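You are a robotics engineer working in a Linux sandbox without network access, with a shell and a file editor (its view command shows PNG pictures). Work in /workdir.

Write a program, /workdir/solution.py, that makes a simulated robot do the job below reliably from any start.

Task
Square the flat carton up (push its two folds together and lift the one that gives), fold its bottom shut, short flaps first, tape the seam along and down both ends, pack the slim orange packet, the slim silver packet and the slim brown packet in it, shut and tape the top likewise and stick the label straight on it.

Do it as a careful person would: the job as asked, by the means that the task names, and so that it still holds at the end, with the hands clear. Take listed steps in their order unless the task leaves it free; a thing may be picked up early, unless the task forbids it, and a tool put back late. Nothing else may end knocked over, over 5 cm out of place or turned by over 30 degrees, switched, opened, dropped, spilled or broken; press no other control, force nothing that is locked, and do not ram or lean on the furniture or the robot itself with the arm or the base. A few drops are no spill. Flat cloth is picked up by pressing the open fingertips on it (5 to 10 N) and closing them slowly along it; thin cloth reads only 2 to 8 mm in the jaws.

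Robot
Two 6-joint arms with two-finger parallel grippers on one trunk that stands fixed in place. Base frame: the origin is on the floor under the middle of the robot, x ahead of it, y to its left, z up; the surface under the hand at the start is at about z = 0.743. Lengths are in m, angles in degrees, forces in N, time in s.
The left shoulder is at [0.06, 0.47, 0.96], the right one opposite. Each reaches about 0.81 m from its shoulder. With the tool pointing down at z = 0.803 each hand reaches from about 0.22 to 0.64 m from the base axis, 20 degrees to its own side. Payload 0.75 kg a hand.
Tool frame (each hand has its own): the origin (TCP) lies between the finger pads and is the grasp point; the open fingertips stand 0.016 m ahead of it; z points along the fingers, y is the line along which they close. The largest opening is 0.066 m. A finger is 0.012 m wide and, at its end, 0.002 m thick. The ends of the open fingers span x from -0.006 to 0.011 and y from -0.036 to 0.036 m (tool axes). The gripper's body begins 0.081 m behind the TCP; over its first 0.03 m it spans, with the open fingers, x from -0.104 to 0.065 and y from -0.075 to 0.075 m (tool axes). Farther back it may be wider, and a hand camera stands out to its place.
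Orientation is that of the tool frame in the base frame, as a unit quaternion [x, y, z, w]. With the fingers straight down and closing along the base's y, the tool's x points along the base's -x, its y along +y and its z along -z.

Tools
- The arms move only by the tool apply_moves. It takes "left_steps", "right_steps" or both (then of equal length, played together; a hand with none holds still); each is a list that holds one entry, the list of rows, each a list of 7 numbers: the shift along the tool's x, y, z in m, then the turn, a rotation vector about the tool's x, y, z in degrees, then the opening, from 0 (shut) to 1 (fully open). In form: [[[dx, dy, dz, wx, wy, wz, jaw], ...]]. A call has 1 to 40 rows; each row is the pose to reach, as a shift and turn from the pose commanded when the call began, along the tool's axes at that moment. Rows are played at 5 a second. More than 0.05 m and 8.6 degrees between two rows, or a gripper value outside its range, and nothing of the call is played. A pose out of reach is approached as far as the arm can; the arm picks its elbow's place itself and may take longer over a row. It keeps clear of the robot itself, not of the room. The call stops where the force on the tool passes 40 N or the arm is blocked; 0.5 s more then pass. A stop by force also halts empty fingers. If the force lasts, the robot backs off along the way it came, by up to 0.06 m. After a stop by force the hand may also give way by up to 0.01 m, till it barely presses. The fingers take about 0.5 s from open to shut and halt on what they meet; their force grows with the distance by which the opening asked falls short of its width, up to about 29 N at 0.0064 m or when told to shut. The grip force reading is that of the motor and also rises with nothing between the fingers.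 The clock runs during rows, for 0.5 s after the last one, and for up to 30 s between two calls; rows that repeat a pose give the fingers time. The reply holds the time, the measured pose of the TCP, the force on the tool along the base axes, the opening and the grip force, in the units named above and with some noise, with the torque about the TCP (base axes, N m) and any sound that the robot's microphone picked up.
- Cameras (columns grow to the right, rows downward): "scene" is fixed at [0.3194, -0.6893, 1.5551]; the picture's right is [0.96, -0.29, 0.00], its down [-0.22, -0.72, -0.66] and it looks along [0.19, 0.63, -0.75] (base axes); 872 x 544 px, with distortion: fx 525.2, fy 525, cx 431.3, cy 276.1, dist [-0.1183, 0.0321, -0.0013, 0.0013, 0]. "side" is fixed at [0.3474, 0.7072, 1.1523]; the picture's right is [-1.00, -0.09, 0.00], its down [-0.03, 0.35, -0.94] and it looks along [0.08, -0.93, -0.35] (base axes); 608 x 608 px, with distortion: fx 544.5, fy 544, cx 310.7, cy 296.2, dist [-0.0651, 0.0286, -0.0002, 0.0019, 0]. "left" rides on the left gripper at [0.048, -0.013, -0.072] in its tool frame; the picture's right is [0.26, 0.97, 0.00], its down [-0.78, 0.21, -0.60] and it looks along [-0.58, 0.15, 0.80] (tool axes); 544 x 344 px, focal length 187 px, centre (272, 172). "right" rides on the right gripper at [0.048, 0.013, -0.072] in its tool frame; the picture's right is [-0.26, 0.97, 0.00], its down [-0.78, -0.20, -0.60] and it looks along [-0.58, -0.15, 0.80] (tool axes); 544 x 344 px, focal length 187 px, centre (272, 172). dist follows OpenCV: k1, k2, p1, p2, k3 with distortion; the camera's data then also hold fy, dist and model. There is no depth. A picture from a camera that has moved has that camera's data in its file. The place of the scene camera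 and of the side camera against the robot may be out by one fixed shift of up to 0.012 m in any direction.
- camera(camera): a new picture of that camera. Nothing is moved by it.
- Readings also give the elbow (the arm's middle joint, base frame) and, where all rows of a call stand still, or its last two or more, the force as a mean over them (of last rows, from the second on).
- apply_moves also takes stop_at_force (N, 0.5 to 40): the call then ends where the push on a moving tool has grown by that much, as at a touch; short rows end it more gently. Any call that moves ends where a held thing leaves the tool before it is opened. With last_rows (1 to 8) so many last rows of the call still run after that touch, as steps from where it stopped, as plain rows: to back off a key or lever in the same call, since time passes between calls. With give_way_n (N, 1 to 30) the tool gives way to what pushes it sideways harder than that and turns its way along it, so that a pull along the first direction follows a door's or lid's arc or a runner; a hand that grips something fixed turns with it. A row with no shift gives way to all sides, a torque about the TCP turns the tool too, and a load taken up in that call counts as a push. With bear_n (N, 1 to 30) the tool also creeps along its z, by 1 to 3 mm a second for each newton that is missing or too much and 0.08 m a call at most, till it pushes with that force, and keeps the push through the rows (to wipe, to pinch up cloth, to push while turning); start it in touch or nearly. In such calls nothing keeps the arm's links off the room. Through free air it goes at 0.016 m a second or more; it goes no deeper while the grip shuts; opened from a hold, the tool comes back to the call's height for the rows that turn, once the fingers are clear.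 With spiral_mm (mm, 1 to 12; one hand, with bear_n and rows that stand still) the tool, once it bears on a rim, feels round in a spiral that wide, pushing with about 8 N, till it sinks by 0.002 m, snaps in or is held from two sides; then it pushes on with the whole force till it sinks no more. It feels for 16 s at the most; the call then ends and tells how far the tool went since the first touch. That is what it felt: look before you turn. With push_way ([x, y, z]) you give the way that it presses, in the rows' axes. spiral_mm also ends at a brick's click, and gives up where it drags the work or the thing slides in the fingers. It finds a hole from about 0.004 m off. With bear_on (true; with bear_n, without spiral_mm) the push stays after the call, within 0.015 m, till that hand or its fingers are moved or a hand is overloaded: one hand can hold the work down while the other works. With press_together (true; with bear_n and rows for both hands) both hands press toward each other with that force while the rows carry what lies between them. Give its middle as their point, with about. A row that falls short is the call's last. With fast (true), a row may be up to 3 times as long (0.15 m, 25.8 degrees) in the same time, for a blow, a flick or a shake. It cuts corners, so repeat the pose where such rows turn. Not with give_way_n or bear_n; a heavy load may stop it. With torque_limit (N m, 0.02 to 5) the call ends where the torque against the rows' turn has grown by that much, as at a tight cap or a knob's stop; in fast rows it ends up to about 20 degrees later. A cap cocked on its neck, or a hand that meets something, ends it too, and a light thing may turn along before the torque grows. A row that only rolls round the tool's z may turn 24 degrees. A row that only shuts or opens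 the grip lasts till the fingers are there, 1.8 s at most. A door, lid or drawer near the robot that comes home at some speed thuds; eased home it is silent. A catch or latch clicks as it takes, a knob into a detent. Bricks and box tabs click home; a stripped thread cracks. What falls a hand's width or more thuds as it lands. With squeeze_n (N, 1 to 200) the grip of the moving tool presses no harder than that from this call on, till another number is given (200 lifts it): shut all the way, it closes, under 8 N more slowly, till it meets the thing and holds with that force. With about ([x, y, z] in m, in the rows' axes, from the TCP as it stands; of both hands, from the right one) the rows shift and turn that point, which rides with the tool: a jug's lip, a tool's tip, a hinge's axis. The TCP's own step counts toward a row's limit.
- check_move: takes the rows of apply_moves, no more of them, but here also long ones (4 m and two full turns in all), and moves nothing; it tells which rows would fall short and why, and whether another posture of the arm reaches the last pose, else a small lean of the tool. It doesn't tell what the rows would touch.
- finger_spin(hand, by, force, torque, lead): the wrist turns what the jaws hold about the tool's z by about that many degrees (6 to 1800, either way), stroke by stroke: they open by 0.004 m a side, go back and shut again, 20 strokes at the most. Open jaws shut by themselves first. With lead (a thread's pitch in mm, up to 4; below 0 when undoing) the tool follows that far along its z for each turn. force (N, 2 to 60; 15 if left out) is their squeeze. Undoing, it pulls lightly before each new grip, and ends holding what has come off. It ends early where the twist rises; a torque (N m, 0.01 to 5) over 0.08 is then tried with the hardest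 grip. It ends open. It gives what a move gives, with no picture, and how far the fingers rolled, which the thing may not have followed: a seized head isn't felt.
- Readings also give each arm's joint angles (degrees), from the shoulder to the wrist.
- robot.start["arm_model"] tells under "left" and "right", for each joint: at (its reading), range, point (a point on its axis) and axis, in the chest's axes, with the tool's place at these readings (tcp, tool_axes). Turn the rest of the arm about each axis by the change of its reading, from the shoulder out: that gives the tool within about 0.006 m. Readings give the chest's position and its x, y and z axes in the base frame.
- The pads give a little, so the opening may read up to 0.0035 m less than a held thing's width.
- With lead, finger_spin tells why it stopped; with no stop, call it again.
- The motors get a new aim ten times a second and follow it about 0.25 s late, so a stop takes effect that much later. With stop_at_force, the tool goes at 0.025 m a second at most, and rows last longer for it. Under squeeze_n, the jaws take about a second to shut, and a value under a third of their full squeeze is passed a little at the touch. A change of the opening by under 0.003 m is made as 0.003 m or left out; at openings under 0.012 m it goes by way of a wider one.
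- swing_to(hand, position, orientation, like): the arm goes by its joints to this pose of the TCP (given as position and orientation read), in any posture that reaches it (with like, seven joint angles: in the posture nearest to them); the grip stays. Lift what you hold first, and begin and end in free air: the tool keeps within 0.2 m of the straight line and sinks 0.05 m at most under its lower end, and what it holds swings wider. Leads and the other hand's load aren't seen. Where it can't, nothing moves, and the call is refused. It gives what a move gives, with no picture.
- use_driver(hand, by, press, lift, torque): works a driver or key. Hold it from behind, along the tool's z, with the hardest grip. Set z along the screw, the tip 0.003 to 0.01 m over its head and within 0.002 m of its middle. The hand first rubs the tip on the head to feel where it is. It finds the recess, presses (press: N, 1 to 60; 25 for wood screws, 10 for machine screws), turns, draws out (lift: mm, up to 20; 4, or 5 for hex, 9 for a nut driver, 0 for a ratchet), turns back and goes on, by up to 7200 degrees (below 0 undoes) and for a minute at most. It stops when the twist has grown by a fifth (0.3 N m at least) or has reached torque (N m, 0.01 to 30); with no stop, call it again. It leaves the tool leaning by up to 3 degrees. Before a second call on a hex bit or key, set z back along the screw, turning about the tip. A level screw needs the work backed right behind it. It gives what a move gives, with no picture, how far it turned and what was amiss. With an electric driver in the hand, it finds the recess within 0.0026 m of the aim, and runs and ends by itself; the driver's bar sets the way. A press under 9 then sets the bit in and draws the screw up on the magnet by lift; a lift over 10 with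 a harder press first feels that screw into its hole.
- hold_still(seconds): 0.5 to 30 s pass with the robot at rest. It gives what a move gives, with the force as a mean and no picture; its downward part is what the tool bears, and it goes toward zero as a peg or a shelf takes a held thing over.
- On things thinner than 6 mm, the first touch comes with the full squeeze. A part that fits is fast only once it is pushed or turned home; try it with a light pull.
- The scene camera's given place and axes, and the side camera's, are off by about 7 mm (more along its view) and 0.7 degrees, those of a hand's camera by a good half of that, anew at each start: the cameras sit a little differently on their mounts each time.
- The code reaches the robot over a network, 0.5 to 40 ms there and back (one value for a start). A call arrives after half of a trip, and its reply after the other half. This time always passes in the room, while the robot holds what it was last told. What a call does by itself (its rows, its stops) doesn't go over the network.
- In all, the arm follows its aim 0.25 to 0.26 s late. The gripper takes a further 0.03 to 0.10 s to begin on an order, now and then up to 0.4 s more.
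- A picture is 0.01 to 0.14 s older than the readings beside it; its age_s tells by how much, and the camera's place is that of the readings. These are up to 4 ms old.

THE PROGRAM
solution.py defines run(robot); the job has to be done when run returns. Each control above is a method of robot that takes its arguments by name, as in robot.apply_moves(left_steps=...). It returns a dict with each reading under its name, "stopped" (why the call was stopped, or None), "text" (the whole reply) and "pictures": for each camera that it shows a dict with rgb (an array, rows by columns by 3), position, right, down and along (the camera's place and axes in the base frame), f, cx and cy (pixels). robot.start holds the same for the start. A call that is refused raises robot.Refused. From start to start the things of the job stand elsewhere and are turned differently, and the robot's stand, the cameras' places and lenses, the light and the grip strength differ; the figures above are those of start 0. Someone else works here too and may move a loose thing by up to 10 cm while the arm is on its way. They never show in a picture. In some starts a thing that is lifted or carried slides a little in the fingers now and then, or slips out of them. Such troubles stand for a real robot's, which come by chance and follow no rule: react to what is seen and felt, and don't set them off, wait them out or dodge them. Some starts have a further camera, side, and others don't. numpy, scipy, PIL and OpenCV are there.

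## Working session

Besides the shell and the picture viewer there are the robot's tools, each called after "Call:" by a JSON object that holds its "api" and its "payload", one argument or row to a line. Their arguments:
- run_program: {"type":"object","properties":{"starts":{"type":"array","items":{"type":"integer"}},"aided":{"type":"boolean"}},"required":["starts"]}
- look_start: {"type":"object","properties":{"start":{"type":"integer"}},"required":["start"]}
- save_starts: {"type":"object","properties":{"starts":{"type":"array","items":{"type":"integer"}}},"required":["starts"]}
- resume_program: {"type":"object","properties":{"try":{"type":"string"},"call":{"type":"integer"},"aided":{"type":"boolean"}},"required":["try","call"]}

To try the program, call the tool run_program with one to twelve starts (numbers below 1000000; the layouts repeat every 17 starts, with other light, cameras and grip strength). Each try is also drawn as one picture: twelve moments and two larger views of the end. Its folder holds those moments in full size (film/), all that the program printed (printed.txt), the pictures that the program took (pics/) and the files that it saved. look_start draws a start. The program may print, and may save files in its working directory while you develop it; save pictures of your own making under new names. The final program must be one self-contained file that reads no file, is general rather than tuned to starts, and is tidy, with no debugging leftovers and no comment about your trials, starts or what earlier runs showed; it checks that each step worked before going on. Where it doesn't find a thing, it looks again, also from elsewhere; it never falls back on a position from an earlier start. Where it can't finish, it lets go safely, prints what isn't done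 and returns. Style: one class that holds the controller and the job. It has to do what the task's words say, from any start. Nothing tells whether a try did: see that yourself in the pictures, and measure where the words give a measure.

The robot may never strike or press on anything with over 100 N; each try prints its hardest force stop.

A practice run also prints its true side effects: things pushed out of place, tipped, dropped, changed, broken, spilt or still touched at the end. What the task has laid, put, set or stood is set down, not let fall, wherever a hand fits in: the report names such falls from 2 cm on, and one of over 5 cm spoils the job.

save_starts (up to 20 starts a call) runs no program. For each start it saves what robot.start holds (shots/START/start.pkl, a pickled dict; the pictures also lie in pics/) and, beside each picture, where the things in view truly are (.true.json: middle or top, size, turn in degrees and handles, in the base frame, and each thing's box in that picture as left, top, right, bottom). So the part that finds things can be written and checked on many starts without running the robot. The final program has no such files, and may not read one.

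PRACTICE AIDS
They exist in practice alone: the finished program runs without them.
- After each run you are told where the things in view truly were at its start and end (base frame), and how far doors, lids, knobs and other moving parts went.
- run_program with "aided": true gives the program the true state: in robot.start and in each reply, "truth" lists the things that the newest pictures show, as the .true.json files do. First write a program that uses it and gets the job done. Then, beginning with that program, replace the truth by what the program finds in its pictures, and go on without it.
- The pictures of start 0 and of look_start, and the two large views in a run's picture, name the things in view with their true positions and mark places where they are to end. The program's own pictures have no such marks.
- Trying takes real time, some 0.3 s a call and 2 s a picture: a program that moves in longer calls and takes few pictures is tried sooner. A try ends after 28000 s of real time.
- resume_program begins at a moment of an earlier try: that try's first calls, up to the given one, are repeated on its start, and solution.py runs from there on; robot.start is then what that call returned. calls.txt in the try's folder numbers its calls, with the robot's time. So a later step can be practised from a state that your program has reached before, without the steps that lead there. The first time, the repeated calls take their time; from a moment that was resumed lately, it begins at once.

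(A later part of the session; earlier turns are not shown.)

```bash
cd /workdir/dev; sed -n 420,830p sol.py
```

```text
    def room_at(self, hand, joints):
        """How far an arm is from its limits and from obstacles: ample from 1 on, none under 0."""
        read, body = joints - self.zero_error[hand], at(tool_pose(hand, joints), HAND_BODY)
        return min(*(np.minimum(read - JOINT_MIN, JOINT_MAX - read) / JOINT_SPARE),
                   *((np.abs(at(inverse(frame), body)) - half).max(axis=1).min() / 0.015
                     for frame, half in self.obstacles.values()))

    def solve(self, hand, tool):
        joints = arm_joints(hand, tool)
        if self.room and joints is None:
            self.room[hand] = -99
            return self.target[hand]
        self.require(joints is not None and self.room_at(hand, joints) > -0.3, f"the {hand} hand can't get there")
        return joints

    def require(self, condition, trouble):
        if not (condition or self.room):
            raise RuntimeError(trouble)

    def rehearse(self, step, options, *arguments):
        """Go through a step in thought with each option; gives the best for each hand, and the room they leave."""
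        rooms = {hand: [] for hand in HANDS}
        for option in options:
            twin = copy.copy(self)
            vars(twin).update({name: copy.copy(value) for name, value in vars(self).items() if name != "robot"})
            twin.room = dict.fromkeys(HANDS, 1.0)
            step.__func__(twin, *arguments, dict.fromkeys(HANDS, option))
            for hand in HANDS:
                rooms[hand].append(round(twin.room[hand], 1))
            if all(max(room) >= 1 for room in rooms.values()):
                break
        return {hand: options[np.argmax(rooms[hand])] for hand in HANDS}, min(map(max, rooms.values()))

    def perform(self, step, options, *arguments):
        choice, room = self.rehearse(step, options, *arguments)
        self.require(room > -0.25, "the work is out of reach")
        step(*arguments, choice)

    def order(self, hand, joints):
        """The pose to command so that an arm comes to these joints despite sag, friction and its push."""
        self.trend[hand] = np.clip(self.trend[hand] + (joints - self.target[hand]) / 0.15, -1, 1)
        self.target[hand] = joints
        missing = self.push[hand] - self.pushing[hand]
        self.pushing[hand] = self.pushing[hand] + unit(missing) * min(2.5, np.linalg.norm(missing))
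        tool, points, axes = arm_chain(hand, joints)
        levers = [points[2] - points[1], points[3] - points[2], 0.2 * tool[:3, 2], -0.1 * tool[:3, 0]]
        sag = np.sum(SAG_PER_LEVER * (axes @ np.cross(levers, -Z).T), axis=1)
        give = YIELD_PER_NM * (np.cross(axes, tool[:3, 3] - points) @ self.pushing[hand])
        lead = FRICTION_LAG * self.trend[hand] + self.trim[hand] + give - sag
        return tool_pose(hand, np.clip(joints - self.zero_error[hand] + lead, JOINT_MIN, JOINT_MAX))

    def play(self, paths, **options):
        """Run equally long lists of joint angles, one row for each."""
        if self.room:
            for hand, path in paths.items():
                stride = np.abs(np.diff([self.target[hand], *path], axis=0)).max()
                self.room[hand] = min(self.room[hand], (45 - stride) / 25, *(self.room_at(hand, q) for q in path))
                self.target[hand] = path[-1]
            return
        rows = [{hand: self.ordered[hand] for hand in paths}]
        for joints in zip(*paths.values()):
            last, new = rows[-1], {hand: self.order(hand, q) for hand, q in zip(paths, joints)}
            parts = int(np.max([np.divide(gap(last[hand], new[hand]), (0.048, 8.4)) for hand in paths])) + 1
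            rows += [{hand: blend(last[hand], new[hand], (k + 1) / parts) for hand in paths} for k in range(parts)]
        for first in range(1, len(rows), 40):
            batch, steps = rows[first:first + 40], {}
            for hand in paths:
                relative = [inverse(self.ordered[hand]) @ row[hand] for row in batch]
                steps[hand + "_steps"] = [[np.r_[step[:3, 3], rotation_vector(step), self.jaw[hand]].tolist()
                                           for step in relative]]
            reply = self.call("apply_moves", **steps, **options)
            trouble = reply["stopped"] or "a pose was out of reach" * ("out of reach" in reply["text"])
            if trouble:
                self.take_over()
                if "left the tool" in trouble:
                    self.jaw["right" if "right hand" in trouble else "left"] = 1.0
                raise RuntimeError(trouble)
            self.ordered.update(batch[-1])

    def move(self, speed=0.1, about=np.zeros(3), wary=False, **tools):
        """Take the hands together along straight lines through a pose, or equally many poses, each.

        A wary move is given up at a touch.
        """
        ways = {hand: [self.goal(hand), *np.reshape(poses, (-1, 4, 4))] @ pose(about) for hand, poses in tools.items()}
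        paths = {hand: [] for hand in tools}
        for k in range(1, len(next(iter(ways.values())))):
            rows = int(np.max([np.divide(gap(way[k - 1], way[k]), (0.2 * speed, 6)) for way in ways.values()])) + 1
            for hand, way in ways.items():
                paths[hand] += [self.solve(hand, blend(way[k - 1], way[k], (row + 1) / rows) @ pose(-about))
                                for row in range(rows)]
        self.play(paths, **({"stop_at_force": 13} if wary else {}))

    def travel(self, speed=0.2, **tools):
        """Move through free air: the tool point goes straight while the wrist joints turn evenly."""
        ends = {hand: self.solve(hand, tool) for hand, tool in tools.items()}
        rows = 1 + int(max(max(gap(self.goal(hand), tools[hand])[0] / (0.2 * speed),
                               np.abs(ends[hand] - self.target[hand]).max() / 6.5) for hand in tools))
        paths = {}
        for hand in tools:
            self.trim[hand] = np.zeros(6)
            paths[hand] = np.linspace(self.target[hand], ends[hand], rows + 1)[1:]
            places = np.linspace(self.goal(hand)[:3, 3], tools[hand][:3, 3], rows + 1)[1:]
            for joints, place in zip(paths[hand], places):
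                for _ in range(4):
                    tool, points, axes = arm_chain(hand, joints)
                    slope = np.cross(axes[:3], tool[:3, 3] - points[:3])
                    joints[:3] += np.degrees(np.linalg.solve(slope @ slope.T + 1e-3 * np.eye(3),
                                                             slope @ (place - tool[:3, 3])))
        self.play(paths)

    def press(self, **forces):
        """Let the hands push with these forces where they stand."""
        self.push.update(forces)
        rows = 1 + int(max(np.linalg.norm(force - self.pushing[hand]) for hand, force in forces.items()) / 2.5)
        self.play({hand: [self.target[hand]] * rows for hand in forces})

    def settle(self, *hands):
        """Trim away what the readings show to be left between free hands and their goals."""
        for _ in range(3):
            off = [hand for hand in hands if gap(self.tool(hand), self.goal(hand))[0] > 0.0012]
            for hand in off:
                error = self.target[hand] - self.joints(hand) - self.zero_error[hand]
                self.trim[hand] = self.trim[hand] + np.clip(np.where(np.abs(error) > 0.06, 0.8 * error, 0), -1, 1)
                self.trend[hand] = np.where(np.abs(error) > 0.1, np.sign(error), self.trend[hand])
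            if off:
                self.play({hand: [self.target[hand]] for hand in off})

    def grip(self, hand, opening, squeeze=200):
        self.jaw[hand] = min(opening / OPENING, 1.0)
        self.play({hand: [self.target[hand]] * 2}, squeeze_n=squeeze)

    def wait(self, seconds):
        self.call("hold_still", seconds=seconds)

    def rise(self, height, hands=HANDS):
        """Stop pushing and take the hands up to a height over the table, drawing them in if need be."""
        tools = {}
        for hand in hands:
            self.push[hand] = np.zeros(3)
            raised = shift(z=max(0.0, self.table + height - self.goal(hand)[2, 3])) @ self.goal(hand)
            inward = unit((SHOULDER[hand] - raised[:3, 3]) * (1, 1, 0))
            options = [pose(inward * draw) @ raised for draw in (0, 0.03, 0.06, 0.1)]
            options += [pose(option[:3, 3], aim(-Z - 0.4 * inward, inward)) for option in options]
            joints = [arm_joints(hand, tool) for tool in options]
            tools[hand] = options[np.argmax([-99 if q is None else min(self.room_at(hand, q), 0.5) for q in joints])]
        self.travel(speed=0.15, **tools)

    def stand_by(self, point, height, hands=HANDS):
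        """Put the open hands to both sides of a point, at a height over the table, looking at it."""
        tools = {}
        for hand in hands:
            self.jaw[hand] = 1.0
            place = np.array([0.36, np.clip(point[1], -0.12, 0.1) + 0.26 * SIDE[hand], self.table + height])
            tools[hand] = pose(place, aim(point - place, -Z) @ turn(Y, 10))
        self.travel(**tools)

    def lift(self, hand, *tools):
        """Lift what a hand holds through some poses, and remember the way back."""
        self.way_back[hand] = [shift(z=0.001) @ self.goal(hand)]
        for tool in tools:
            self.move(**{hand: tool})
            self.way_back[hand].insert(0, tool)

    def let_go(self, hand):
        self.press(**{hand: 0 * Z})
        self.grip(hand, self.width(hand) + 0.03)
        self.way_back.pop(hand, None)
        self.move(**{hand: shift(z=0.04) @ self.goal(hand) @ shift(z=-0.02)})
        self.rise(0.18, [hand])

    def set_down(self, hand):
        """Put what a hand has lifted back where it was taken from."""
        self.travel(**{hand: self.way_back[hand][0]})
        self.move(**{hand: self.way_back[hand]})
        self.let_go(hand)

    def recover(self):
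        """After a mishap: let go, draw back, and put back what the hands carry."""
        self.obstacles.pop("box", None)
        self.way_back = {hand: way for hand, way in self.way_back.items()
                         if self.jaw[hand] == 0 and self.width(hand) > 0.012}
        self.relax()
        self.press(left=0 * Z, right=0 * Z)
        if "right" not in self.way_back:
            self.grip("right", self.width("right") + 0.015)
        self.rise(0.27)
        self.stand_by(np.array([0.42, 0, self.table]), 0.33, [hand for hand in HANDS if hand not in self.way_back])
        self.anchor()
        for hand in list(self.way_back):
            self.set_down(hand)

    # ------------------------------------------------------------ seeing

    def look(self, *names):
        return [self.digest(name, self.call("camera", camera=name)["pictures"][name]) for name in names]

    def look_from(self, hand, place, point):
        """Take a hand to a place, in the posture that suits it best, for a picture of a point."""
        def ease(tool):
            joints = arm_joints(hand, tool)
            return -99 if joints is None else (min(self.room_at(hand, joints), 1)
                                               - np.abs(joints - self.target[hand]).max() / 400)

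        self.jaw[hand] = 1.0
        self.travel(**{hand: max((pose(place, aim(point - place, (1, 2, 0)) @ turn(Z, roll) @ turn(Y, 5))
                                  for roll in range(0, 360, 20)), key=ease)})
        self.wait(0.5)
        return self.look(hand)

    def view_table(self, hand):
        """Pictures of a hand's own part of the table."""
        aside, views = (0, 0.07, -0.05)[self.tries % 3] * SIDE[hand], []
        for x, y, ahead in LOOKOUTS[hand]:
            place = np.array([x, y + aside, self.table + 0.3])
            views += self.look_from(hand, place, (x + ahead, y - 0.03, self.table))
        return views + self.look("scene")

    def eye(self, view):
        """The true pose of the camera that took a picture."""
        name, stated = view["name"], view["stated"]
        if name in HANDS:
            stated = tool_pose(name, view["joints"] + self.zero_error[name]) @ view["on_tool"]
        return stated @ nudge(self.mount_error[name])

    def digest(self, name, picture):
        """Turn a picture into a view: lens, place, smoothed colours, tints, and where the robot is in it."""
        rgb = cv2.GaussianBlur(picture["rgb"].astype(np.float32), (0, 0), 0.7)
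        axes = Rotation.from_matrix(np.stack([picture[key] for key in ("right", "down", "along")], axis=1))
        view = {"name": name, "rgb": rgb, "stated": pose(picture["position"], axes.as_matrix()),
                "focus": np.array([picture["f"], picture.get("fy", picture["f"])]),
                "centre": np.array([picture["cx"], picture["cy"]]),
                "dist": np.array(picture.get("dist", np.zeros(5)), float),
                "tint": -np.diff(np.log(rgb + 8), axis=2) - self.cast[name]}
        if name in HANDS:
            view["joints"] = self.joints(name)
            view["on_tool"] = inverse(tool_pose(name, view["joints"])) @ view["stated"]
        rows, columns = rgb.shape[:2]
        grid = (np.mgrid[2:columns:4, 2:rows:4].T - view["centre"]) / view["focus"]
        straight = cv2.undistortPoints(grid.reshape(-1, 1, 2), np.eye(3), view["dist"]).reshape(grid.shape)
        rays = unit(np.dstack([straight, np.ones(grid.shape[:2])]))
        balls = np.vstack([arm_balls(hand, self.joints(hand) + self.zero_error[hand], self.width(hand))
                           for hand in HANDS])
        centres = at(inverse(self.eye(view)), balls[:, :3])
        covered = (rays @ centres.T > np.sqrt(np.abs(np.sum(centres**2, axis=1) - balls[:, 3]**2))).any(axis=2)
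        grey = (np.abs(view["tint"]).max(axis=2) < 0.2) & (rgb[..., 1] < 115)
        view["robot"] = grey & (cv2.resize(covered.astype(np.uint8), (columns, rows)) > 0)
        ground = project(view, self.eye(view), TABLE_TOP[None])
        tints, lights = sample(view["tint"], ground).sum(axis=2), sample(rgb, ground)[..., 0]
        bare = (np.abs(tints) < 0.06) & (lights > 90)
        view["table tint"], view["table light"] = np.median([0, *tints[bare]]), np.median([150, *lights[bare]])
        return view

    def balance(self, views, flat):
        """Learn a camera's colour cast from the flat carton in its pictures, and take it out of them."""
        middle = at(flat, [block(np.linspace(-0.09, 0.26, 12), np.linspace(-0.1, 0.1, 8), (0.01,))])
        tints = np.vstack([sample(view["tint"], project(view, self.eye(view), middle))[0] for view in views])
        cast = np.median([BOARD_TINT, *tints[tints.sum(axis=1) > 0.22]], axis=0) - BOARD_TINT
        self.cast[views[0]["name"]] += cast
        for view in views:
            view["tint"] -= cast

    def overlook(self, corners, views, colour):
        """Take a known body out of the search for a colour."""
        for view in views:
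            pixels = project(view, self.eye(view), corners)
            if np.abs(pixels).max() < 5000:
                cv2.fillConvexPoly(colour_map(view, colour), cv2.convexHull(pixels.astype(np.int32)), -0.4)

    def search(self, shape, frame, views, xs, ys, yaws, margin=0.012):
        """Try a shape at level shifts and turns from a frame; give the best place and its score, up to 1."""
        shifts = block(xs, ys, (0,))
        best = (-1.0, frame)
        for yaw in yaws:
            turned = pose(frame[:3, 3], turn(Z, yaw) @ frame)
            scores = np.mean([likeness(view, self.eye(view), shape, turned, shifts, margin) for view in views], axis=0)
            if scores.max() > best[0]:
                best = (scores.max(), pose(shifts[scores.argmax()]) @ turned)
        return best[1], best[0]

    def pinpoint(self, shape, frame, views, reach, yaws):
        """Search for a small thing within reach of a frame and fit it to its edges."""
        shifts = np.arange(-reach, reach, 0.006)
        frame, score = self.search(shape, frame, views, shifts, shifts, yaws, 0.006)
        return self.fit(shape, frame, views, ON_THE_LEVEL, (0.01, 0.005, 0.003))[0], score

    def fit(self, shape, frame, views, spread, reaches=(0.02, 0.01, 0.005)):
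        """Refine a shape's pose on its edges; spread is its doubt in mm and degrees along its own axes.

        Gives the pose and the number of edge points that agree with it.
        """
        eyes, change, spread = [self.eye(view) for view in views], np.zeros(6), np.array(spread, float)
        for reach in reaches:
            matches = [edge_matches(view, eye, shape, frame @ nudge(change * spread), reach)
                       for view, eye in zip(views, eyes)]

            def residuals(trial):
                moved = frame @ nudge(trial * spread)
                return np.hstack([misfit(view, eye, moved, match) for view, eye, match in zip(views, eyes, matches)]
                                 + [trial / 2] * 16)

            change = least_squares(residuals, change, loss="cauchy", f_scale=200 * reach, max_nfev=15).x
        return frame @ nudge(change * spread), int(np.sum(np.abs(residuals(change)[:-96]) < 2))

    def adjust(self, flat, views):
        """Fit the errors of the arms and cameras, and the flat carton's pose, to pictures of that carton."""
        moved = np.zeros(6)
        unknowns = [(moved, (30, 30, 30, 0, 0, 10))]
        unknowns += [(self.zero_error[hand], (1.5, 1, 1, 4, 3, 4)) for hand in HANDS]
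        unknowns += [(error, (4, 4, 6, 0.4, 0.4, 0.4) if name in HANDS else (9, 9, 12, 0.7, 0.7, 0.7))
                     for name, error in self.mount_error.items()]
        ends = np.cumsum([len(spread) for _, spread in unknowns])

        def residuals(trial):
            for (values, spread), part in zip(unknowns, np.split(trial, ends[:-1])):
                values[:] = part * spread
            return np.hstack([misfit(view, self.eye(view), flat @ nudge(moved), match)
                              for view, match in zip(views, matches)] + [trial / 4] * 36)

        solution = np.zeros(ends[-1])
        for reach in (0.06, 0.04, 0.02, 0.01, 0.004):
            matches = [edge_matches(view, self.eye(view), FLAT_FLAPS, flat @ nudge(moved), reach) for view in views]
            solution = least_squares(residuals, solution, loss="cauchy", f_scale=150 * reach, max_nfev=12).x
            left_over = np.abs(residuals(solution)[:-36 * ends[-1]])
        return flat @ nudge(moved), np.mean(left_over < 1)

    # ------------------------------------------------------------ the flat carton

    def survey_poses(self, hand, middle):
        """Ten unlike postures from which a hand's camera sees a point of the table."""
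        options = []
        for *offset, roll in itertools.product((-0.17, -0.07, 0.03), (-0.1, 0.04, 0.18, 0.3), (0.17, 0.29),
                                               range(0, 360, 30)):
            offset = np.multiply(offset, (1, SIDE[hand], 1))
            tool = pose(middle + offset, aim(-offset, X) @ turn(Z, roll) @ turn(Y, 10))
            joints = arm_joints(hand, tool)
            if joints is not None and tool[0, 3] > 0.26 and tool[1, 3] * SIDE[hand] > -0.15 \
                    and np.all(np.abs(joints - (30, 10, 100, 0, 65, 0)) < (60, 55, 55, 125, 45, 140)):
                options.append(joints)
        chosen, weights = [self.target[hand]], (2, 2, 2, 1, 2, 0.7)
        for _ in range(10):
            chosen.append(max(options, key=lambda q: np.linalg.norm((q - chosen) * weights, axis=1).min()))
        route = [chosen.pop(0)]
        while chosen:
            route.append(chosen.pop(np.abs(route[-1] - chosen).max(axis=1).argmin()))
        return [tool_pose(hand, joints) for joints in route[1:]]

    def park(self, y):
        self.jaw = {hand: 1.0 for hand in HANDS}
        self.travel(**{hand: pose((0.26, y * SIDE[hand], 1.0), aim(-Z, -X)) for hand in HANDS})

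    def sight_flat(self):
        """The flat carton's rough frame, and the fixed cameras' views of it with the arms drawn in and spread."""
        def sighting(cast):
            return self.search(FLAT_SHEET, pose((0.43, 0, 0.74), turn(Z, -85)),
                               [{**view, "tint": view["tint"] + cast} for view in views["scene"]],
                               np.arange(-0.2, 0.2, 0.012), np.arange(-0.35, 0.35, 0.012), range(-50, 51, 5))

        views = {name: [] for name in self.fixed_cameras}
        for y in (0.18, 0.67):
            self.park(y)
            for name in views:
                views[name] += self.look(name)
        flat, score = max(map(sighting, (0, -0.07, 0.07)), key=lambda found: found[1])
        self.require(score > 0.3, "the flat carton isn't in sight")
        for name in views:
            self.balance(views[name], flat)
        return self.fit(FLAT_FLAPS, flat, views["scene"], ON_THE_LEVEL)[0], sum(views.values(), [])

    def survey(self):
        """Look at the flat carton from many postures, to learn its place and the robot's own errors."""
        before, views = self.sight_flat()
        self.anchor()
        self.table = before[2, 3]
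        for hand in HANDS:
            round_trip = []
            for tool in self.survey_poses(hand, at(before, 0.085 * X)):
                self.travel(**{hand: tool})
                self.wait(0.5)
                round_trip += self.look(hand)
            self.balance(round_trip, before)
            views += round_trip
            self.park(0.4)
        after, more = self.sight_flat()
        self.flat, agreement = self.adjust(before, views + more)
        self.table = self.flat[2, 3]
        x, y = np.clip(at(self.flat, 0.085 * X)[:2], (0.41, -0.17), (0.425, -0.08))
        self.spot = pose((x, -0.08, self.table), turn(Z, -25))
        self.clearing = pose((x, y - 0.01, self.table), turn(Z, -4))
        self.require(gap(before, after)[0] < 0.008 and agreement > 0.7, "the pictures of the carton disagree")

    def find_lying(self, skews):
        """Find the lying carton again, and which of these angles its walls have; gives how far it moved."""
        if self.room:
            return 0.0
        views, known = self.look(*HANDS, "scene"), self.flat
        tries = [(*self.search(lying_tube(skew), known, views, NEARBY, NEARBY, range(-24, 25, 6)), skew)
                 for skew in skews]
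        frame, score, skew = max(tries, key=lambda found: found[1])
        self.require(score > 0.15, "the carton isn't in sight")
        if skew < 10:
            self.flat, self.skew = self.fit(FLAT_FLAPS, frame, views, ON_THE_LEVEL)[0], skew
        else:
            tries = [(*self.fit(lying_tube(near), frame, views, ON_THE_LEVEL), near)
                     for near in range(skew - 9, skew + 10, 3)]
            self.flat, _, self.skew = max(tries, key=lambda found: found[1])
        return gap(known, self.flat)[0]

    def check_lying(self):
        self.rise(0.2)
```

```bash
cd /workdir/dev; sed -n 830,1250p sol.py
```

```text
        self.rise(0.2)
        self.stand_by(at(self.flat, (0.06, 0, 0.03)), 0.25)
        self.find_lying([2, 20, 35, 50, 65, 80, 95])
        return self.skew

    def fold_tip(self, x, z, lean, back, finger=0):
        """A fingertip in the lying carton's cross-section; the hand leans along x, and back to the robot."""
        return tip_at(self.flat, (x, -0.025, z), turn(X, back) @ aim((-sin(lean), 0, -cos(lean)), -Y), finger)

    def centre_flat(self, leans):
        """Press both hands' fingertips on the flat carton and slide it to where both can work on it."""
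        middle = pose((0.43, np.clip(self.flat[1, 3], -0.17, 0.04), self.table), turn(Z, -88))
        y = np.clip(0.43 - self.flat[0, 3], -0.08, 0.08)

        def hands(shares, z):
            tools = {hand: [] for hand in HANDS}
            for share, (hand, x) in itertools.product(shares, (("left", -0.07), ("right", 0.2))):
                point = at(blend(self.flat, middle, share), (x, y, z))
                ahead, lean = unit((point - SHOULDER[hand]) * (1, 1, 0)), np.interp(share, (0, 1), (leans[hand], 20))
                tools[hand].append(tip_at(np.eye(4), point, aim(sin(lean) * ahead - cos(lean) * Z, -ahead)))
            return tools

        self.jaw = {hand: 0.0 for hand in HANDS}
        self.travel(**{hand: tools[0] for hand, tools in hands([0], 0.09).items()})
        self.require(self.find_lying([2]) < 0.03, "the carton was moved")
        self.move(**hands([0], 0.008))
        self.press(left=-6 * Z, right=-6 * Z)
        self.move(speed=0.06, **hands(np.linspace(0, 1, 12), 0.008))
        self.press(left=0 * Z, right=0 * Z)
        self.flat = middle

    def open_up(self, back):
        """Push the two folds together and lift the one that gives."""
        height = (0.0095, 0.008, 0.011, 0.007)[self.tries % 4]

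        def hands(out, *angles, up=0.0):
            return {"left": [self.fold_tip(-0.121 - out, 0.0015 + up, -30, back["left"])] * len(angles),
                    "right": [self.fold_tip(0.121 + out + 0.17 * cos(angle),
                                            height + up - angle / 10000 + 0.17 * sin(angle),
                                            18 + angle / 5, back["right"], -1) for angle in angles]}

        def squeeze(newtons):
            return {"left": newtons * (self.flat[:3, 0] - 0.15 * Z), "right": -newtons * self.flat[:3, 0]}

        self.jaw = {"left": 0.0, "right": 1.0}
        self.travel(**{hand: tools[0] for hand, tools in hands(0.01, 0, up=0.085).items()})
        self.require(self.find_lying([2]) < 0.012, "the carton was moved")
        self.move(**hands(0.01, 0))
        self.move(**hands(0.001, 0))
        self.settle(*HANDS)
        self.press(**squeeze(15))
        self.push = squeeze(20)
        self.move(speed=0.02, **hands(0, 3, 6, 9))
        self.push = squeeze(8)
        self.move(speed=0.04, **hands(0, 15, 20, 25, 30))
        wall = self.tip("right", -1) - self.tip("left") - 0.242 * self.flat[:3, 0]
        self.push = squeeze(4)
        if 0.15 < np.linalg.norm(wall) < 0.185 and wall[2] > 0.04:
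            self.move(speed=0.06, **hands(0, *range(35, 81, 5)))
            self.wait(3)
            self.push = squeeze(1)
            self.move(speed=0.06, **hands(0, 70, 60, 50, 40, 30))
        self.push = squeeze(0)
        self.move(**{hand: pose(0.03 * Z - 0.015 * SIDE[hand] * self.flat[:3, 0]) @ self.goal(hand) for hand in HANDS})

    def square_up(self, back):
        """Bend the walls well past square and hold them there, so that they spring back to square."""
        slide, along = 0.05, self.flat[:3, 0]

        def left(x, z, lean=30):
            return self.fold_tip(x - 0.122, z, -lean, back["left"])

        def hook(x, angle):
            return self.fold_tip(x + 0.123 + 0.156 * cos(angle), 0.003 + 0.156 * sin(angle), 22, back["right"], -1)

        def top(angle):
            return self.fold_tip(slide + 0.06 + 0.173 * cos(angle), 0.003 + 0.173 * sin(angle), 13, back["right"], 1)

        start = min(self.skew - 8, 75)
        self.jaw = {"left": 0.0, "right": 1.0}
        self.travel(left=left(-0.02, 0.1), right=shift(z=0.06) @ hook(0.03, start))
        self.require(self.find_lying([self.skew]) < 0.015, "the carton was moved")
        self.move(left=left(-0.008, 0.002), right=hook(0.018, start))
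        self.push = {"left": 3 * along, "right": -3 * along}
        shares = np.linspace(0, 1, 8)
        self.move(speed=0.06, left=[left(slide * share, 0.002, 30 + 5 * share) for share in shares],
                  right=[hook(slide * share, start + (84 - start) * share) for share in shares])
        self.move(right=top(84))
        self.press(left=0 * Z, right=-4 * along - 12 * Z)
        self.travel(left=left(slide - 0.03, 0.08, 35))
        self.stand_by(self.flat[:3, 3] + 0.08 * Y, 0.22, ["left"])
        self.move(speed=0.06, right=[top(angle) for angle in range(90, 136, 5)])
        self.wait(9)
        self.push["right"] = -4 * Z
        self.move(speed=0.06, right=[top(angle) for angle in range(130, 84, -5)])
        self.push["right"] = 0 * Z
        self.move(speed=0.06, right=pose(0.05 * along + 0.04 * Z) @ self.goal("right"))

    # ------------------------------------------------------------ moving the box

    def search_box(self, frame, flaps_up, views, reach, yaw):
        shape, shifts = standing_box(frame[2, 3] - self.table, flaps_up), np.arange(-reach, reach, 0.01)
        frame, score = self.search(shape, frame, views, shifts, shifts, range(-yaw, yaw + 1, 6))
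        return self.fit(shape, frame, views, ON_THE_LEVEL)[0], score

    def find_box(self):
        """Find the standing carton again; gives how far it moved."""
        if self.room:
            return 0.0
        known, doubt = self.box, (0.25, 78) if self.tries else (0.13, 30)
        frame, score = self.search_box(known, self.flaps_up, self.look(*HANDS, "scene"), *doubt)
        self.require(score > 0.1, "the box isn't in sight")
        self.box = frame
        return gap(known, frame)[0]

    def stands(self):
        """Step back and see whether the carton stands on end or lies."""
        self.rise(0.33)
        self.stand_by(self.spot[:3, 3] + 0.1 * Z, 0.33)
        views = self.look(*HANDS, "scene")
        self.box, standing = self.search_box(self.spot @ shift(z=RIM), 4, views, 0.2, 84)
        self.flat, lying = self.search(lying_tube(self.skew), self.flat, views, NEARBY, NEARBY, range(-60, 61, 6))
        return standing > lying

    def bottom_up(self):
        """Step back and see whether the box shows its taped bottom or its open top."""
        self.view_box()
        top = pose((*self.box[:2, 3], self.table + RIM + HINGE), self.box)
        taped = self.tape_marks(top, self.look(*HANDS, "scene"), 0.3).mean() > 0.5
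        self.box[2, 3], self.flaps_up = (self.table + RIM, 0) if taped else (self.table + TAPED, 4)
        return taped

    def view_box(self, hands=HANDS):
        """Step back and find the box."""
        height = self.box[2, 3] - self.table + RIM + 0.05
        self.rise(height, hands)
        self.stand_by(self.box[:3, 3], height, hands)
        self.find_box()

    def ready_box(self):
        """Have the box where both hands can work on it."""
        self.view_box()
        if self.flaps_up and (np.linalg.norm((self.box - self.spot)[:2, 3]) > 0.018 or gap(self.box, self.spot)[1] > 5):
            self.perform(self.place_box, FLAP_GRIPS)
            self.view_box()

    def turn_over(self, grips):
        """Press the box between the open hands, slide it to the clearing and set it down on its taped bottom.

        A grip is a hand's tilt last and first, and its spin on the wall. The fingertips carry only when nearly level.
        """
        frames = [self.box] + [self.clearing @ shift(z=height) @ turn(Y, -angle) for height, angle in
                               ((RIM, 0), (RIM + 0.07, 0), (RIM + 0.07, 90), (0.15, 180), (0.075, 180), (0.05, 180))]

        def clamp(stages, out, up=0.0):
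            tools = {hand: [] for hand in HANDS}
            for stage, (hand, (last, first, spin)) in itertools.product(stages, grips.items()):
                leg = min(int(stage), len(frames) - 2)
                frame = shift(z=up) @ blend(frames[leg], frames[leg + 1], stage - leg)
                tilt = np.interp(stage, range(len(frames)), (first, 10, 0, 0, 0, -last, -last - 12))
                axes = turn(Y, spin) @ aim((0, -SIDE[hand] * cos(tilt), -sin(tilt)), Z)
                tools[hand].append(tip_at(frame, SIDE[hand] * (HALF_WIDTH + out) * Y, axes))
            return tools

        self.jaw = {hand: 1.0 for hand in HANDS}
        self.travel(**{hand: tools[0] for hand, tools in clamp([0], 0.05, 0.07).items()})
        self.require(self.find_box() < 0.018, "the box was moved")
        self.move(**clamp([0], 0.02))
        self.move(speed=0.05, **clamp([0], 0))
        for stage, frame in enumerate(frames):
            self.push = {hand: -SIDE[hand] * 13 * frame[:3, 1] + Z for hand in HANDS}
            self.move(**clamp(np.linspace(stage - 1, stage, 9) if stage else [0] * 7, 0))
            span = np.linalg.norm(self.tip("left") - self.tip("right"))
            self.require(span > 2 * HALF_WIDTH - 0.015, "the box slipped from the hands")
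        self.press(left=0 * Z, right=0 * Z)
        self.box, self.flaps_up = self.clearing @ shift(z=TAPED), 4
        self.move(**clamp([len(frames) - 1], 0.03, 0.01))

    def lead_by_flap(self, frames, find, grip):
        """Pinch a long flap with the right hand, lead the carton through some frames and let it go."""
        lean, spin, along = grip["right"]

        def pinch(frame, out):
            return frame @ pose((along, 0.0015 - HALF_WIDTH, RIM - 0.012 + out),
                                aim((sin(lean), 0, -cos(lean)), X) @ turn(Z, spin))

        self.jaw["right"] = 0.7
        self.travel(right=shift(z=0.04) @ pinch(frames[0], 0.04))
        self.require(find() < 0.015, "the carton was moved")
        self.move(right=[pinch(frames[0], 0.04), pinch(frames[0], 0)])
        self.grip("right", 0, 20)
        self.move(right=[pinch(frame, 0) for frame in frames])
        self.box = frames[-1]
        self.grip("right", 0.045)
        self.move(right=pinch(self.box, 0.06))

    def to_spot(self, frame):
        there = pose((*self.spot[:2, 3], frame[2, 3]), self.spot)
        return [frame, *(shift(z=0.002) @ blend(frame, there, share) for share in np.linspace(0, 1, 16)), there]

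    def stand_up(self, grip):
        """Tip the lying carton onto its far end and slide it round to the work spot, bottom up."""
        lying = self.flat @ pose((HALF_WIDTH * cos(self.skew), 0, HALF_WIDTH), aim(-Y, -X))
        standing = pose((self.spot[0, 3], min(lying[1, 3], -0.12), self.table + RIM), turn(Z, 40))
        frames = [blend(lying, standing, share) for share in np.linspace(0, 1, 15)]
        for frame in frames:
            frame[2, 3] = self.table + np.abs(frame[2, :3]) @ (HALF_LENGTH, HALF_WIDTH, RIM) + 0.008
        frames[:2] = [lying @ shift(0, -HALF_WIDTH, RIM) @ turn(X, 10) @ shift(0, HALF_WIDTH, -RIM)]
        self.lead_by_flap(frames + self.to_spot(standing), lambda: self.find_lying([self.skew]), grip)

    def place_box(self, grip):
        self.lead_by_flap(self.to_spot(self.box), self.find_box, grip)

    # ------------------------------------------------------------ the flaps

    def top(self):
        """The frame of the seam's middle."""
        return self.box @ shift(z=HINGE)

    def short_tip(self, hand, angle, extra, up=0.0, off=0.002):
        """Shut fingertips on a short flap: the left hand has the near one, the right hand the far one.

        They push off centre, the way that squares the carton up.
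        """
        end, stages = -SIDE[hand], (0, 45, 90, 120, 150)
        radii, leans, rolls = {"left": ((0.072, 0.063, 0.052, 0.045, 0.045), (30, 26, 18, 12, 5), (-15,) * 5),
                               "right": ((0.066, 0.059, 0.051, 0.045, 0.045), (-5, -5, 15, 18, 18),
                                         (30, 22, 19, 19, 19))}[hand]
        radius, lean, roll = (np.interp(angle, stages, values) for values in (radii, leans, rolls))
        if hand == "right":
            off += np.interp(angle, (0, 30 + extra), (0.011 + extra / 2000, 0.001))
            lean += 300 * up
        point = (end * (0.122 - radius * sin(angle) + off * cos(angle)),
                 end * np.interp(angle, (10, 70), (0.02, 0.013)), radius * cos(angle) + off * sin(angle) - 0.004 + up)
        return tip_at(self.top(), point, turn(X, roll) @ turn(Y, -lean - extra) @ aim(-Z, -end * Y))

    def fold_short_flaps(self, leans):
        """Bend both short flaps deep into the box and hold them, so that they spring back to level."""
        def bend(start, end, newtons):
            self.push = {hand: newtons * self.box[:3, :3] @ (SIDE[hand] * cos(end), 0, -sin(end)) for hand in HANDS}
            self.move(speed=0.08, **{hand: [self.short_tip(hand, angle, extra) for angle in np.linspace(start, end, 5)]
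                                     for hand in HANDS})

        extra = leans["right"]
        self.jaw = {hand: 0.0 for hand in HANDS}
        self.travel(**{hand: self.short_tip(hand, 0, extra, 0.05, 0.018) for hand in HANDS})
        self.require(self.find_box() < 0.015, "the box was moved")
        self.move(**{hand: self.short_tip(hand, 0, extra, off=0.016) for hand in HANDS})
        for angle in range(0, 150, 30):
            bend(angle, angle + 30, 4)
            self.require(self.lag() < 0.06, "the short flaps catch on the long ones")
        self.wait(10)
        bend(150, 110, 1)
        bend(110, 70, 0)
        self.move(**{hand: self.short_tip(hand, 45, extra, 0.075) for hand in HANDS})
        self.flaps_up = 2

    def seam_tip(self, hand, y, z, roll, lean, finger=0):
        axes = turn(X, -SIDE[hand] * roll) @ aim((sin(lean), 0, -cos(lean)), -X)
        return tip_at(self.top(), (-0.04, SIDE[hand] * y, z), axes, finger)

    def spread_long_flaps(self):
        """Bend the long flaps outward a little, out of the short ones' way."""
        def hands(*points):
            return {hand: [self.seam_tip(hand, y, z, 22, 15) for y, z in points] for hand in HANDS}

        self.jaw = {hand: 0.0 for hand in HANDS}
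        self.travel(**{hand: tools[0] for hand, tools in hands((0.06, 0.115)).items()})
        self.require(self.find_box() < 0.015, "the box was moved")
        self.move(**hands((0.06, 0.1), (0.06, 0.068), (0.105, 0.062)))
        self.wait(2)
        self.move(**hands((0.065, 0.068), (0.065, 0.115)))

    def fold_long_flaps(self, extra):
        """Fold both long flaps down; the left hand then opens over the seam and holds the two."""
        rolls, leans = {"left": (40, 15), "right": (50, 45)}, {"left": 35, "right": extra["right"]}

        def tool(hand, angle, radius=None, off=0.003):
            radius = radius or np.interp(angle, (45, 90), (0.068, 0.055))
            return self.seam_tip(hand, 0.087 - radius * sin(angle) + off * cos(angle),
                                 radius * cos(angle) + off * sin(angle), np.interp(angle, (0, 90), rolls[hand]),
                                 leans[hand])

        self.jaw = {hand: 0.0 for hand in HANDS}
        self.travel(**{hand: tool(hand, 0, 0.12, 0.05) for hand in HANDS})
        self.require(self.find_box() < 0.025, "the box was moved")
        self.move(**{hand: tool(hand, 0, off=0.02) for hand in HANDS})
        for end in range(15, 91, 15):
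            self.push = {hand: -4 * self.box[:3, :3] @ (0, SIDE[hand] * cos(end), sin(end)) for hand in HANDS}
            self.move(speed=0.08, **{hand: [tool(hand, angle) for angle in range(end - 15, end + 1, 5)]
                                     for hand in HANDS})
            self.require(self.lag() < 0.05, "the long flaps catch on the short ones")
        self.move(speed=0.04, left=self.seam_tip("left", 0.04, 0.003, 12, 35))
        self.jaw["left"] = 1.0
        self.move(speed=0.06, left=self.seam_tip("left", 0.035, 0.003, 12, 35, 1))
        self.push["left"] = -10 * Z
        self.move(left=[self.seam_tip("left", 0.035, 0.003, roll, 35, 1) for roll in (9, 6, 3, 0, 0)])
        self.push["right"] = 0 * Z
        self.move(right=self.seam_tip("right", 0.15, 0.06, 45, leans["right"]))
        self.flaps_up = 0

    # ------------------------------------------------------------ the tape

    def find_gun(self, views, reach, yaws, shapes):
        """Find the tape gun on the table, within reach of where it is thought to be; gives how far off that was."""
        known, shifts = self.gun, np.arange(-reach, reach, 0.01)
        frame, score, self.gun_shape = max(((*self.search(shape[:2], known, views, shifts, shifts, yaws, 0.01), shape)
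                                            for shape in shapes), key=lambda found: found[1])
        frame, support = self.fit(self.gun_shape, frame, views, ON_THE_LEVEL, (0.01, 0.005, 0.003))
        self.require(score > 0.06 and support > 22, "the tape gun isn't in sight")
        self.lay_gun(frame)
        return gap(known, frame)[0]

    def lay_gun(self, frame):
        self.gun = frame
        self.obstacles["tape roll"] = (frame @ shift(0.094, 0.027), np.array([0.05, 0.05, 0.035]))

    def measure_hold(self):
        """See how the gun hangs in the fingers."""
        if self.room:
            return
        self.require(self.width("right") > 0.012, "the tape gun slipped from the fingers")
        views, gun = self.look(*HANDS, "scene"), self.tool("right") @ inverse(self.hold)
        gun, support = max((self.fit(GUN, gun @ turn(Y, sag), views, (10, 1, 6, 2, 12, 3), (0.012, 0.006, 0.003))
                            for sag in (0, -8, 8, -18)), key=lambda found: found[1])
        self.require(support > 20, "the tape gun hangs amiss")
        self.hold = inverse(gun) @ self.tool("right")

    @staticmethod
    def gun_hold(x, roll, lean, spin):
        """The tool in the gun's frame, at a point of its handle."""
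        return shift(x) @ turn(X, roll) @ aim((sin(lean), 0, -cos(lean)), cos(spin) * X)

    def grasp_gun(self, x, roll, lean, spin):
        self.hold, self.jaw["right"] = self.gun_hold(x, roll, lean, spin), 0.8
        looking = self.gun_hold(x, roll, lean if spin else max(lean, 25), spin)
        self.travel(right=shift(z=0.14) @ self.gun @ looking @ shift(z=-0.04))
        self.require(self.room or self.find_gun(self.look("right", "scene"), 0.12, range(-30, 31, 6),
                                                [self.gun_shape]) < 0.025, "the tape gun was moved")
        self.move(right=[shift(z=0.04) @ self.gun @ self.hold, self.gun @ self.hold])
        self.settle("right")
        self.grip("right", 0)
        self.require(0.015 < self.width("right") < 0.035, "the fingers missed the gun's handle")
        del self.obstacles["tape roll"]
        if self.gun_home is None:
            self.gun_home = self.gun

    def slide_gun(self, goal, grip):
        """Take the gun by its handle and slide it over the table."""
        x, roll, lean, spin = grip["right"]
        self.grasp_gun(x, roll, lean, spin)
        self.move(speed=0.08, right=[blend(self.gun, goal, share) @ self.gun_hold(x, roll * (1 - share), lean, spin)
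                                     for share in np.linspace(0, 1, 9)])
        self.lay_gun(goal)
        self.let_go("right")

    def turn_gun_over(self, grip):
        """Lift the gun by its handle's end till it hangs, and lay it down on its other face, nose first."""
        x, roll, lean, spin = grip["right"]
        self.grasp_gun(x, roll, lean, spin)
        place = self.gun_ready[:3, 3] + 0.31 * Z
        self.move(right=[shift(z=0.05) @ self.goal("right"), pose(place, self.gun) @ self.gun_hold(0, 0, 0, spin)])
        self.travel(right=pose(place, self.gun_ready) @ self.gun_hold(0, 0, 0, spin + 180))
        arc = [(0.18, 0.29), *((0.2 - 0.31 * sin(angle), 0.275 * cos(angle) - 0.023) for angle in range(10, 86, 15))]
        self.move(speed=0.08, right=[shift(z=z) @ self.gun_ready @ self.gun_hold(x, 0, 35, spin + 180) for x, z in arc])
        self.let_go("right")

    def nudge_gun(self, lean):
        """With the fingertips on its roll, draw a lying gun toward free room, or tip a standing one that way."""
        body = at(self.gun, self.gun_shape[-1][0])
        start = np.append(body[:, :2].mean(axis=0), body[:, 2].max() + 0.003)
        way, force, self.jaw["right"] = (at(self.gun_ready, (0.06, 0, 0)) - start) * (1, 1, 0), 10, 0.6
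        if start[2] > self.table + 0.08:
            side = self.gun[:3, 1] * np.sign(self.gun[:3, 1] @ way)
            start, way, force, self.jaw["right"] = start - 0.055 * side - 0.02 * Z, 0.09 * side, 0, 0.0
        ahead = unit((start - SHOULDER["right"]) * (1, 1, 0))
        first, last = (tip_at(pose(point), 0 * Z, aim(sin(angle) * ahead - cos(angle) * Z, -ahead))
                       for point, angle in ((start, lean["right"]), (start + way, 10 + lean["right"] / 3)))
        self.travel(right=shift(z=0.1) @ first)
        self.move(speed=0.06, right=first)
        self.press(right=-force * Z)
        self.move(speed=0.06, about=FINGERTIP, right=last)
        self.rise(0.25, ["right"])

    def bring_gun(self, goal):
        """Look for the gun and see to it that it lies at a goal, the right way up; in stages, if need be."""
        for _ in range(5):
            self.gun = pose((0.52, -0.38, self.table + GUN_HEIGHT))
            self.find_gun(self.view_table("right"), 0.35, range(0, 360, 6), [GUN, GUN_UPSIDE_DOWN, *GUN_ON_EDGE])
            plans = []
            if self.gun_shape is GUN:
                if np.all(np.less(gap(self.gun, goal), (0.02, 10))):
                    return
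                plans.append((self.slide_gun, GUN_GRIPS, goal))
            if self.gun_shape is GUN_UPSIDE_DOWN:
                plans.append((self.turn_gun_over, [grip for grip in GUN_GRIPS if grip[0] < 0]))
            if plans and np.any(np.greater(gap(self.gun, self.gun_ready), (0.05, 25))):
                halfway = pose(self.gun_ready[:3, 3], blend(self.gun, self.gun_ready, 0.5))
                plans.append((self.slide_gun, GUN_GRIPS, halfway))
            rooms = [min(self.rehearse(*plan)[1], 0.5) for plan in plans]
            best = np.argmax([*rooms, -0.15])
            self.perform(*[*plans, (self.nudge_gun, (10, 20, 30, 40, 50))][best])
            if self.gun_shape is GUN and best == 0:
                return
        raise RuntimeError("the tape gun won't come to its place")

    def take_gun(self):
        """Lift the gun level: the hand leans so far that the handle's end lies against it."""
        self.grasp_gun(0, 0, 35, 0)
        self.hold, self.push["right"] = self.gun_hold(0, 0, GUN_SAG, 0), 3 * Z
        self.lift("right", *(shift(z=height) @ self.gun @ self.hold for height in (0.03, 0.28)))
        self.measure_hold()

    def gun_at(self, x, z, pitch):
        """The tool pose that has the gun's roller at a point in the seam's plane."""
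        return self.top() @ pose((x, 0, z), aim(-Y, (cos(pitch), 0, -sin(pitch)))) @ pose(-ROLLER) @ self.hold

    def roll(self, *stations):
        """Lead the roller through stations: x, z, the gun's pitch, and the push along x and z."""
        for x, z, pitch, ahead, up in stations:
            self.push["right"] = (3 + up) * Z + ahead * self.box[:3, 0]
```

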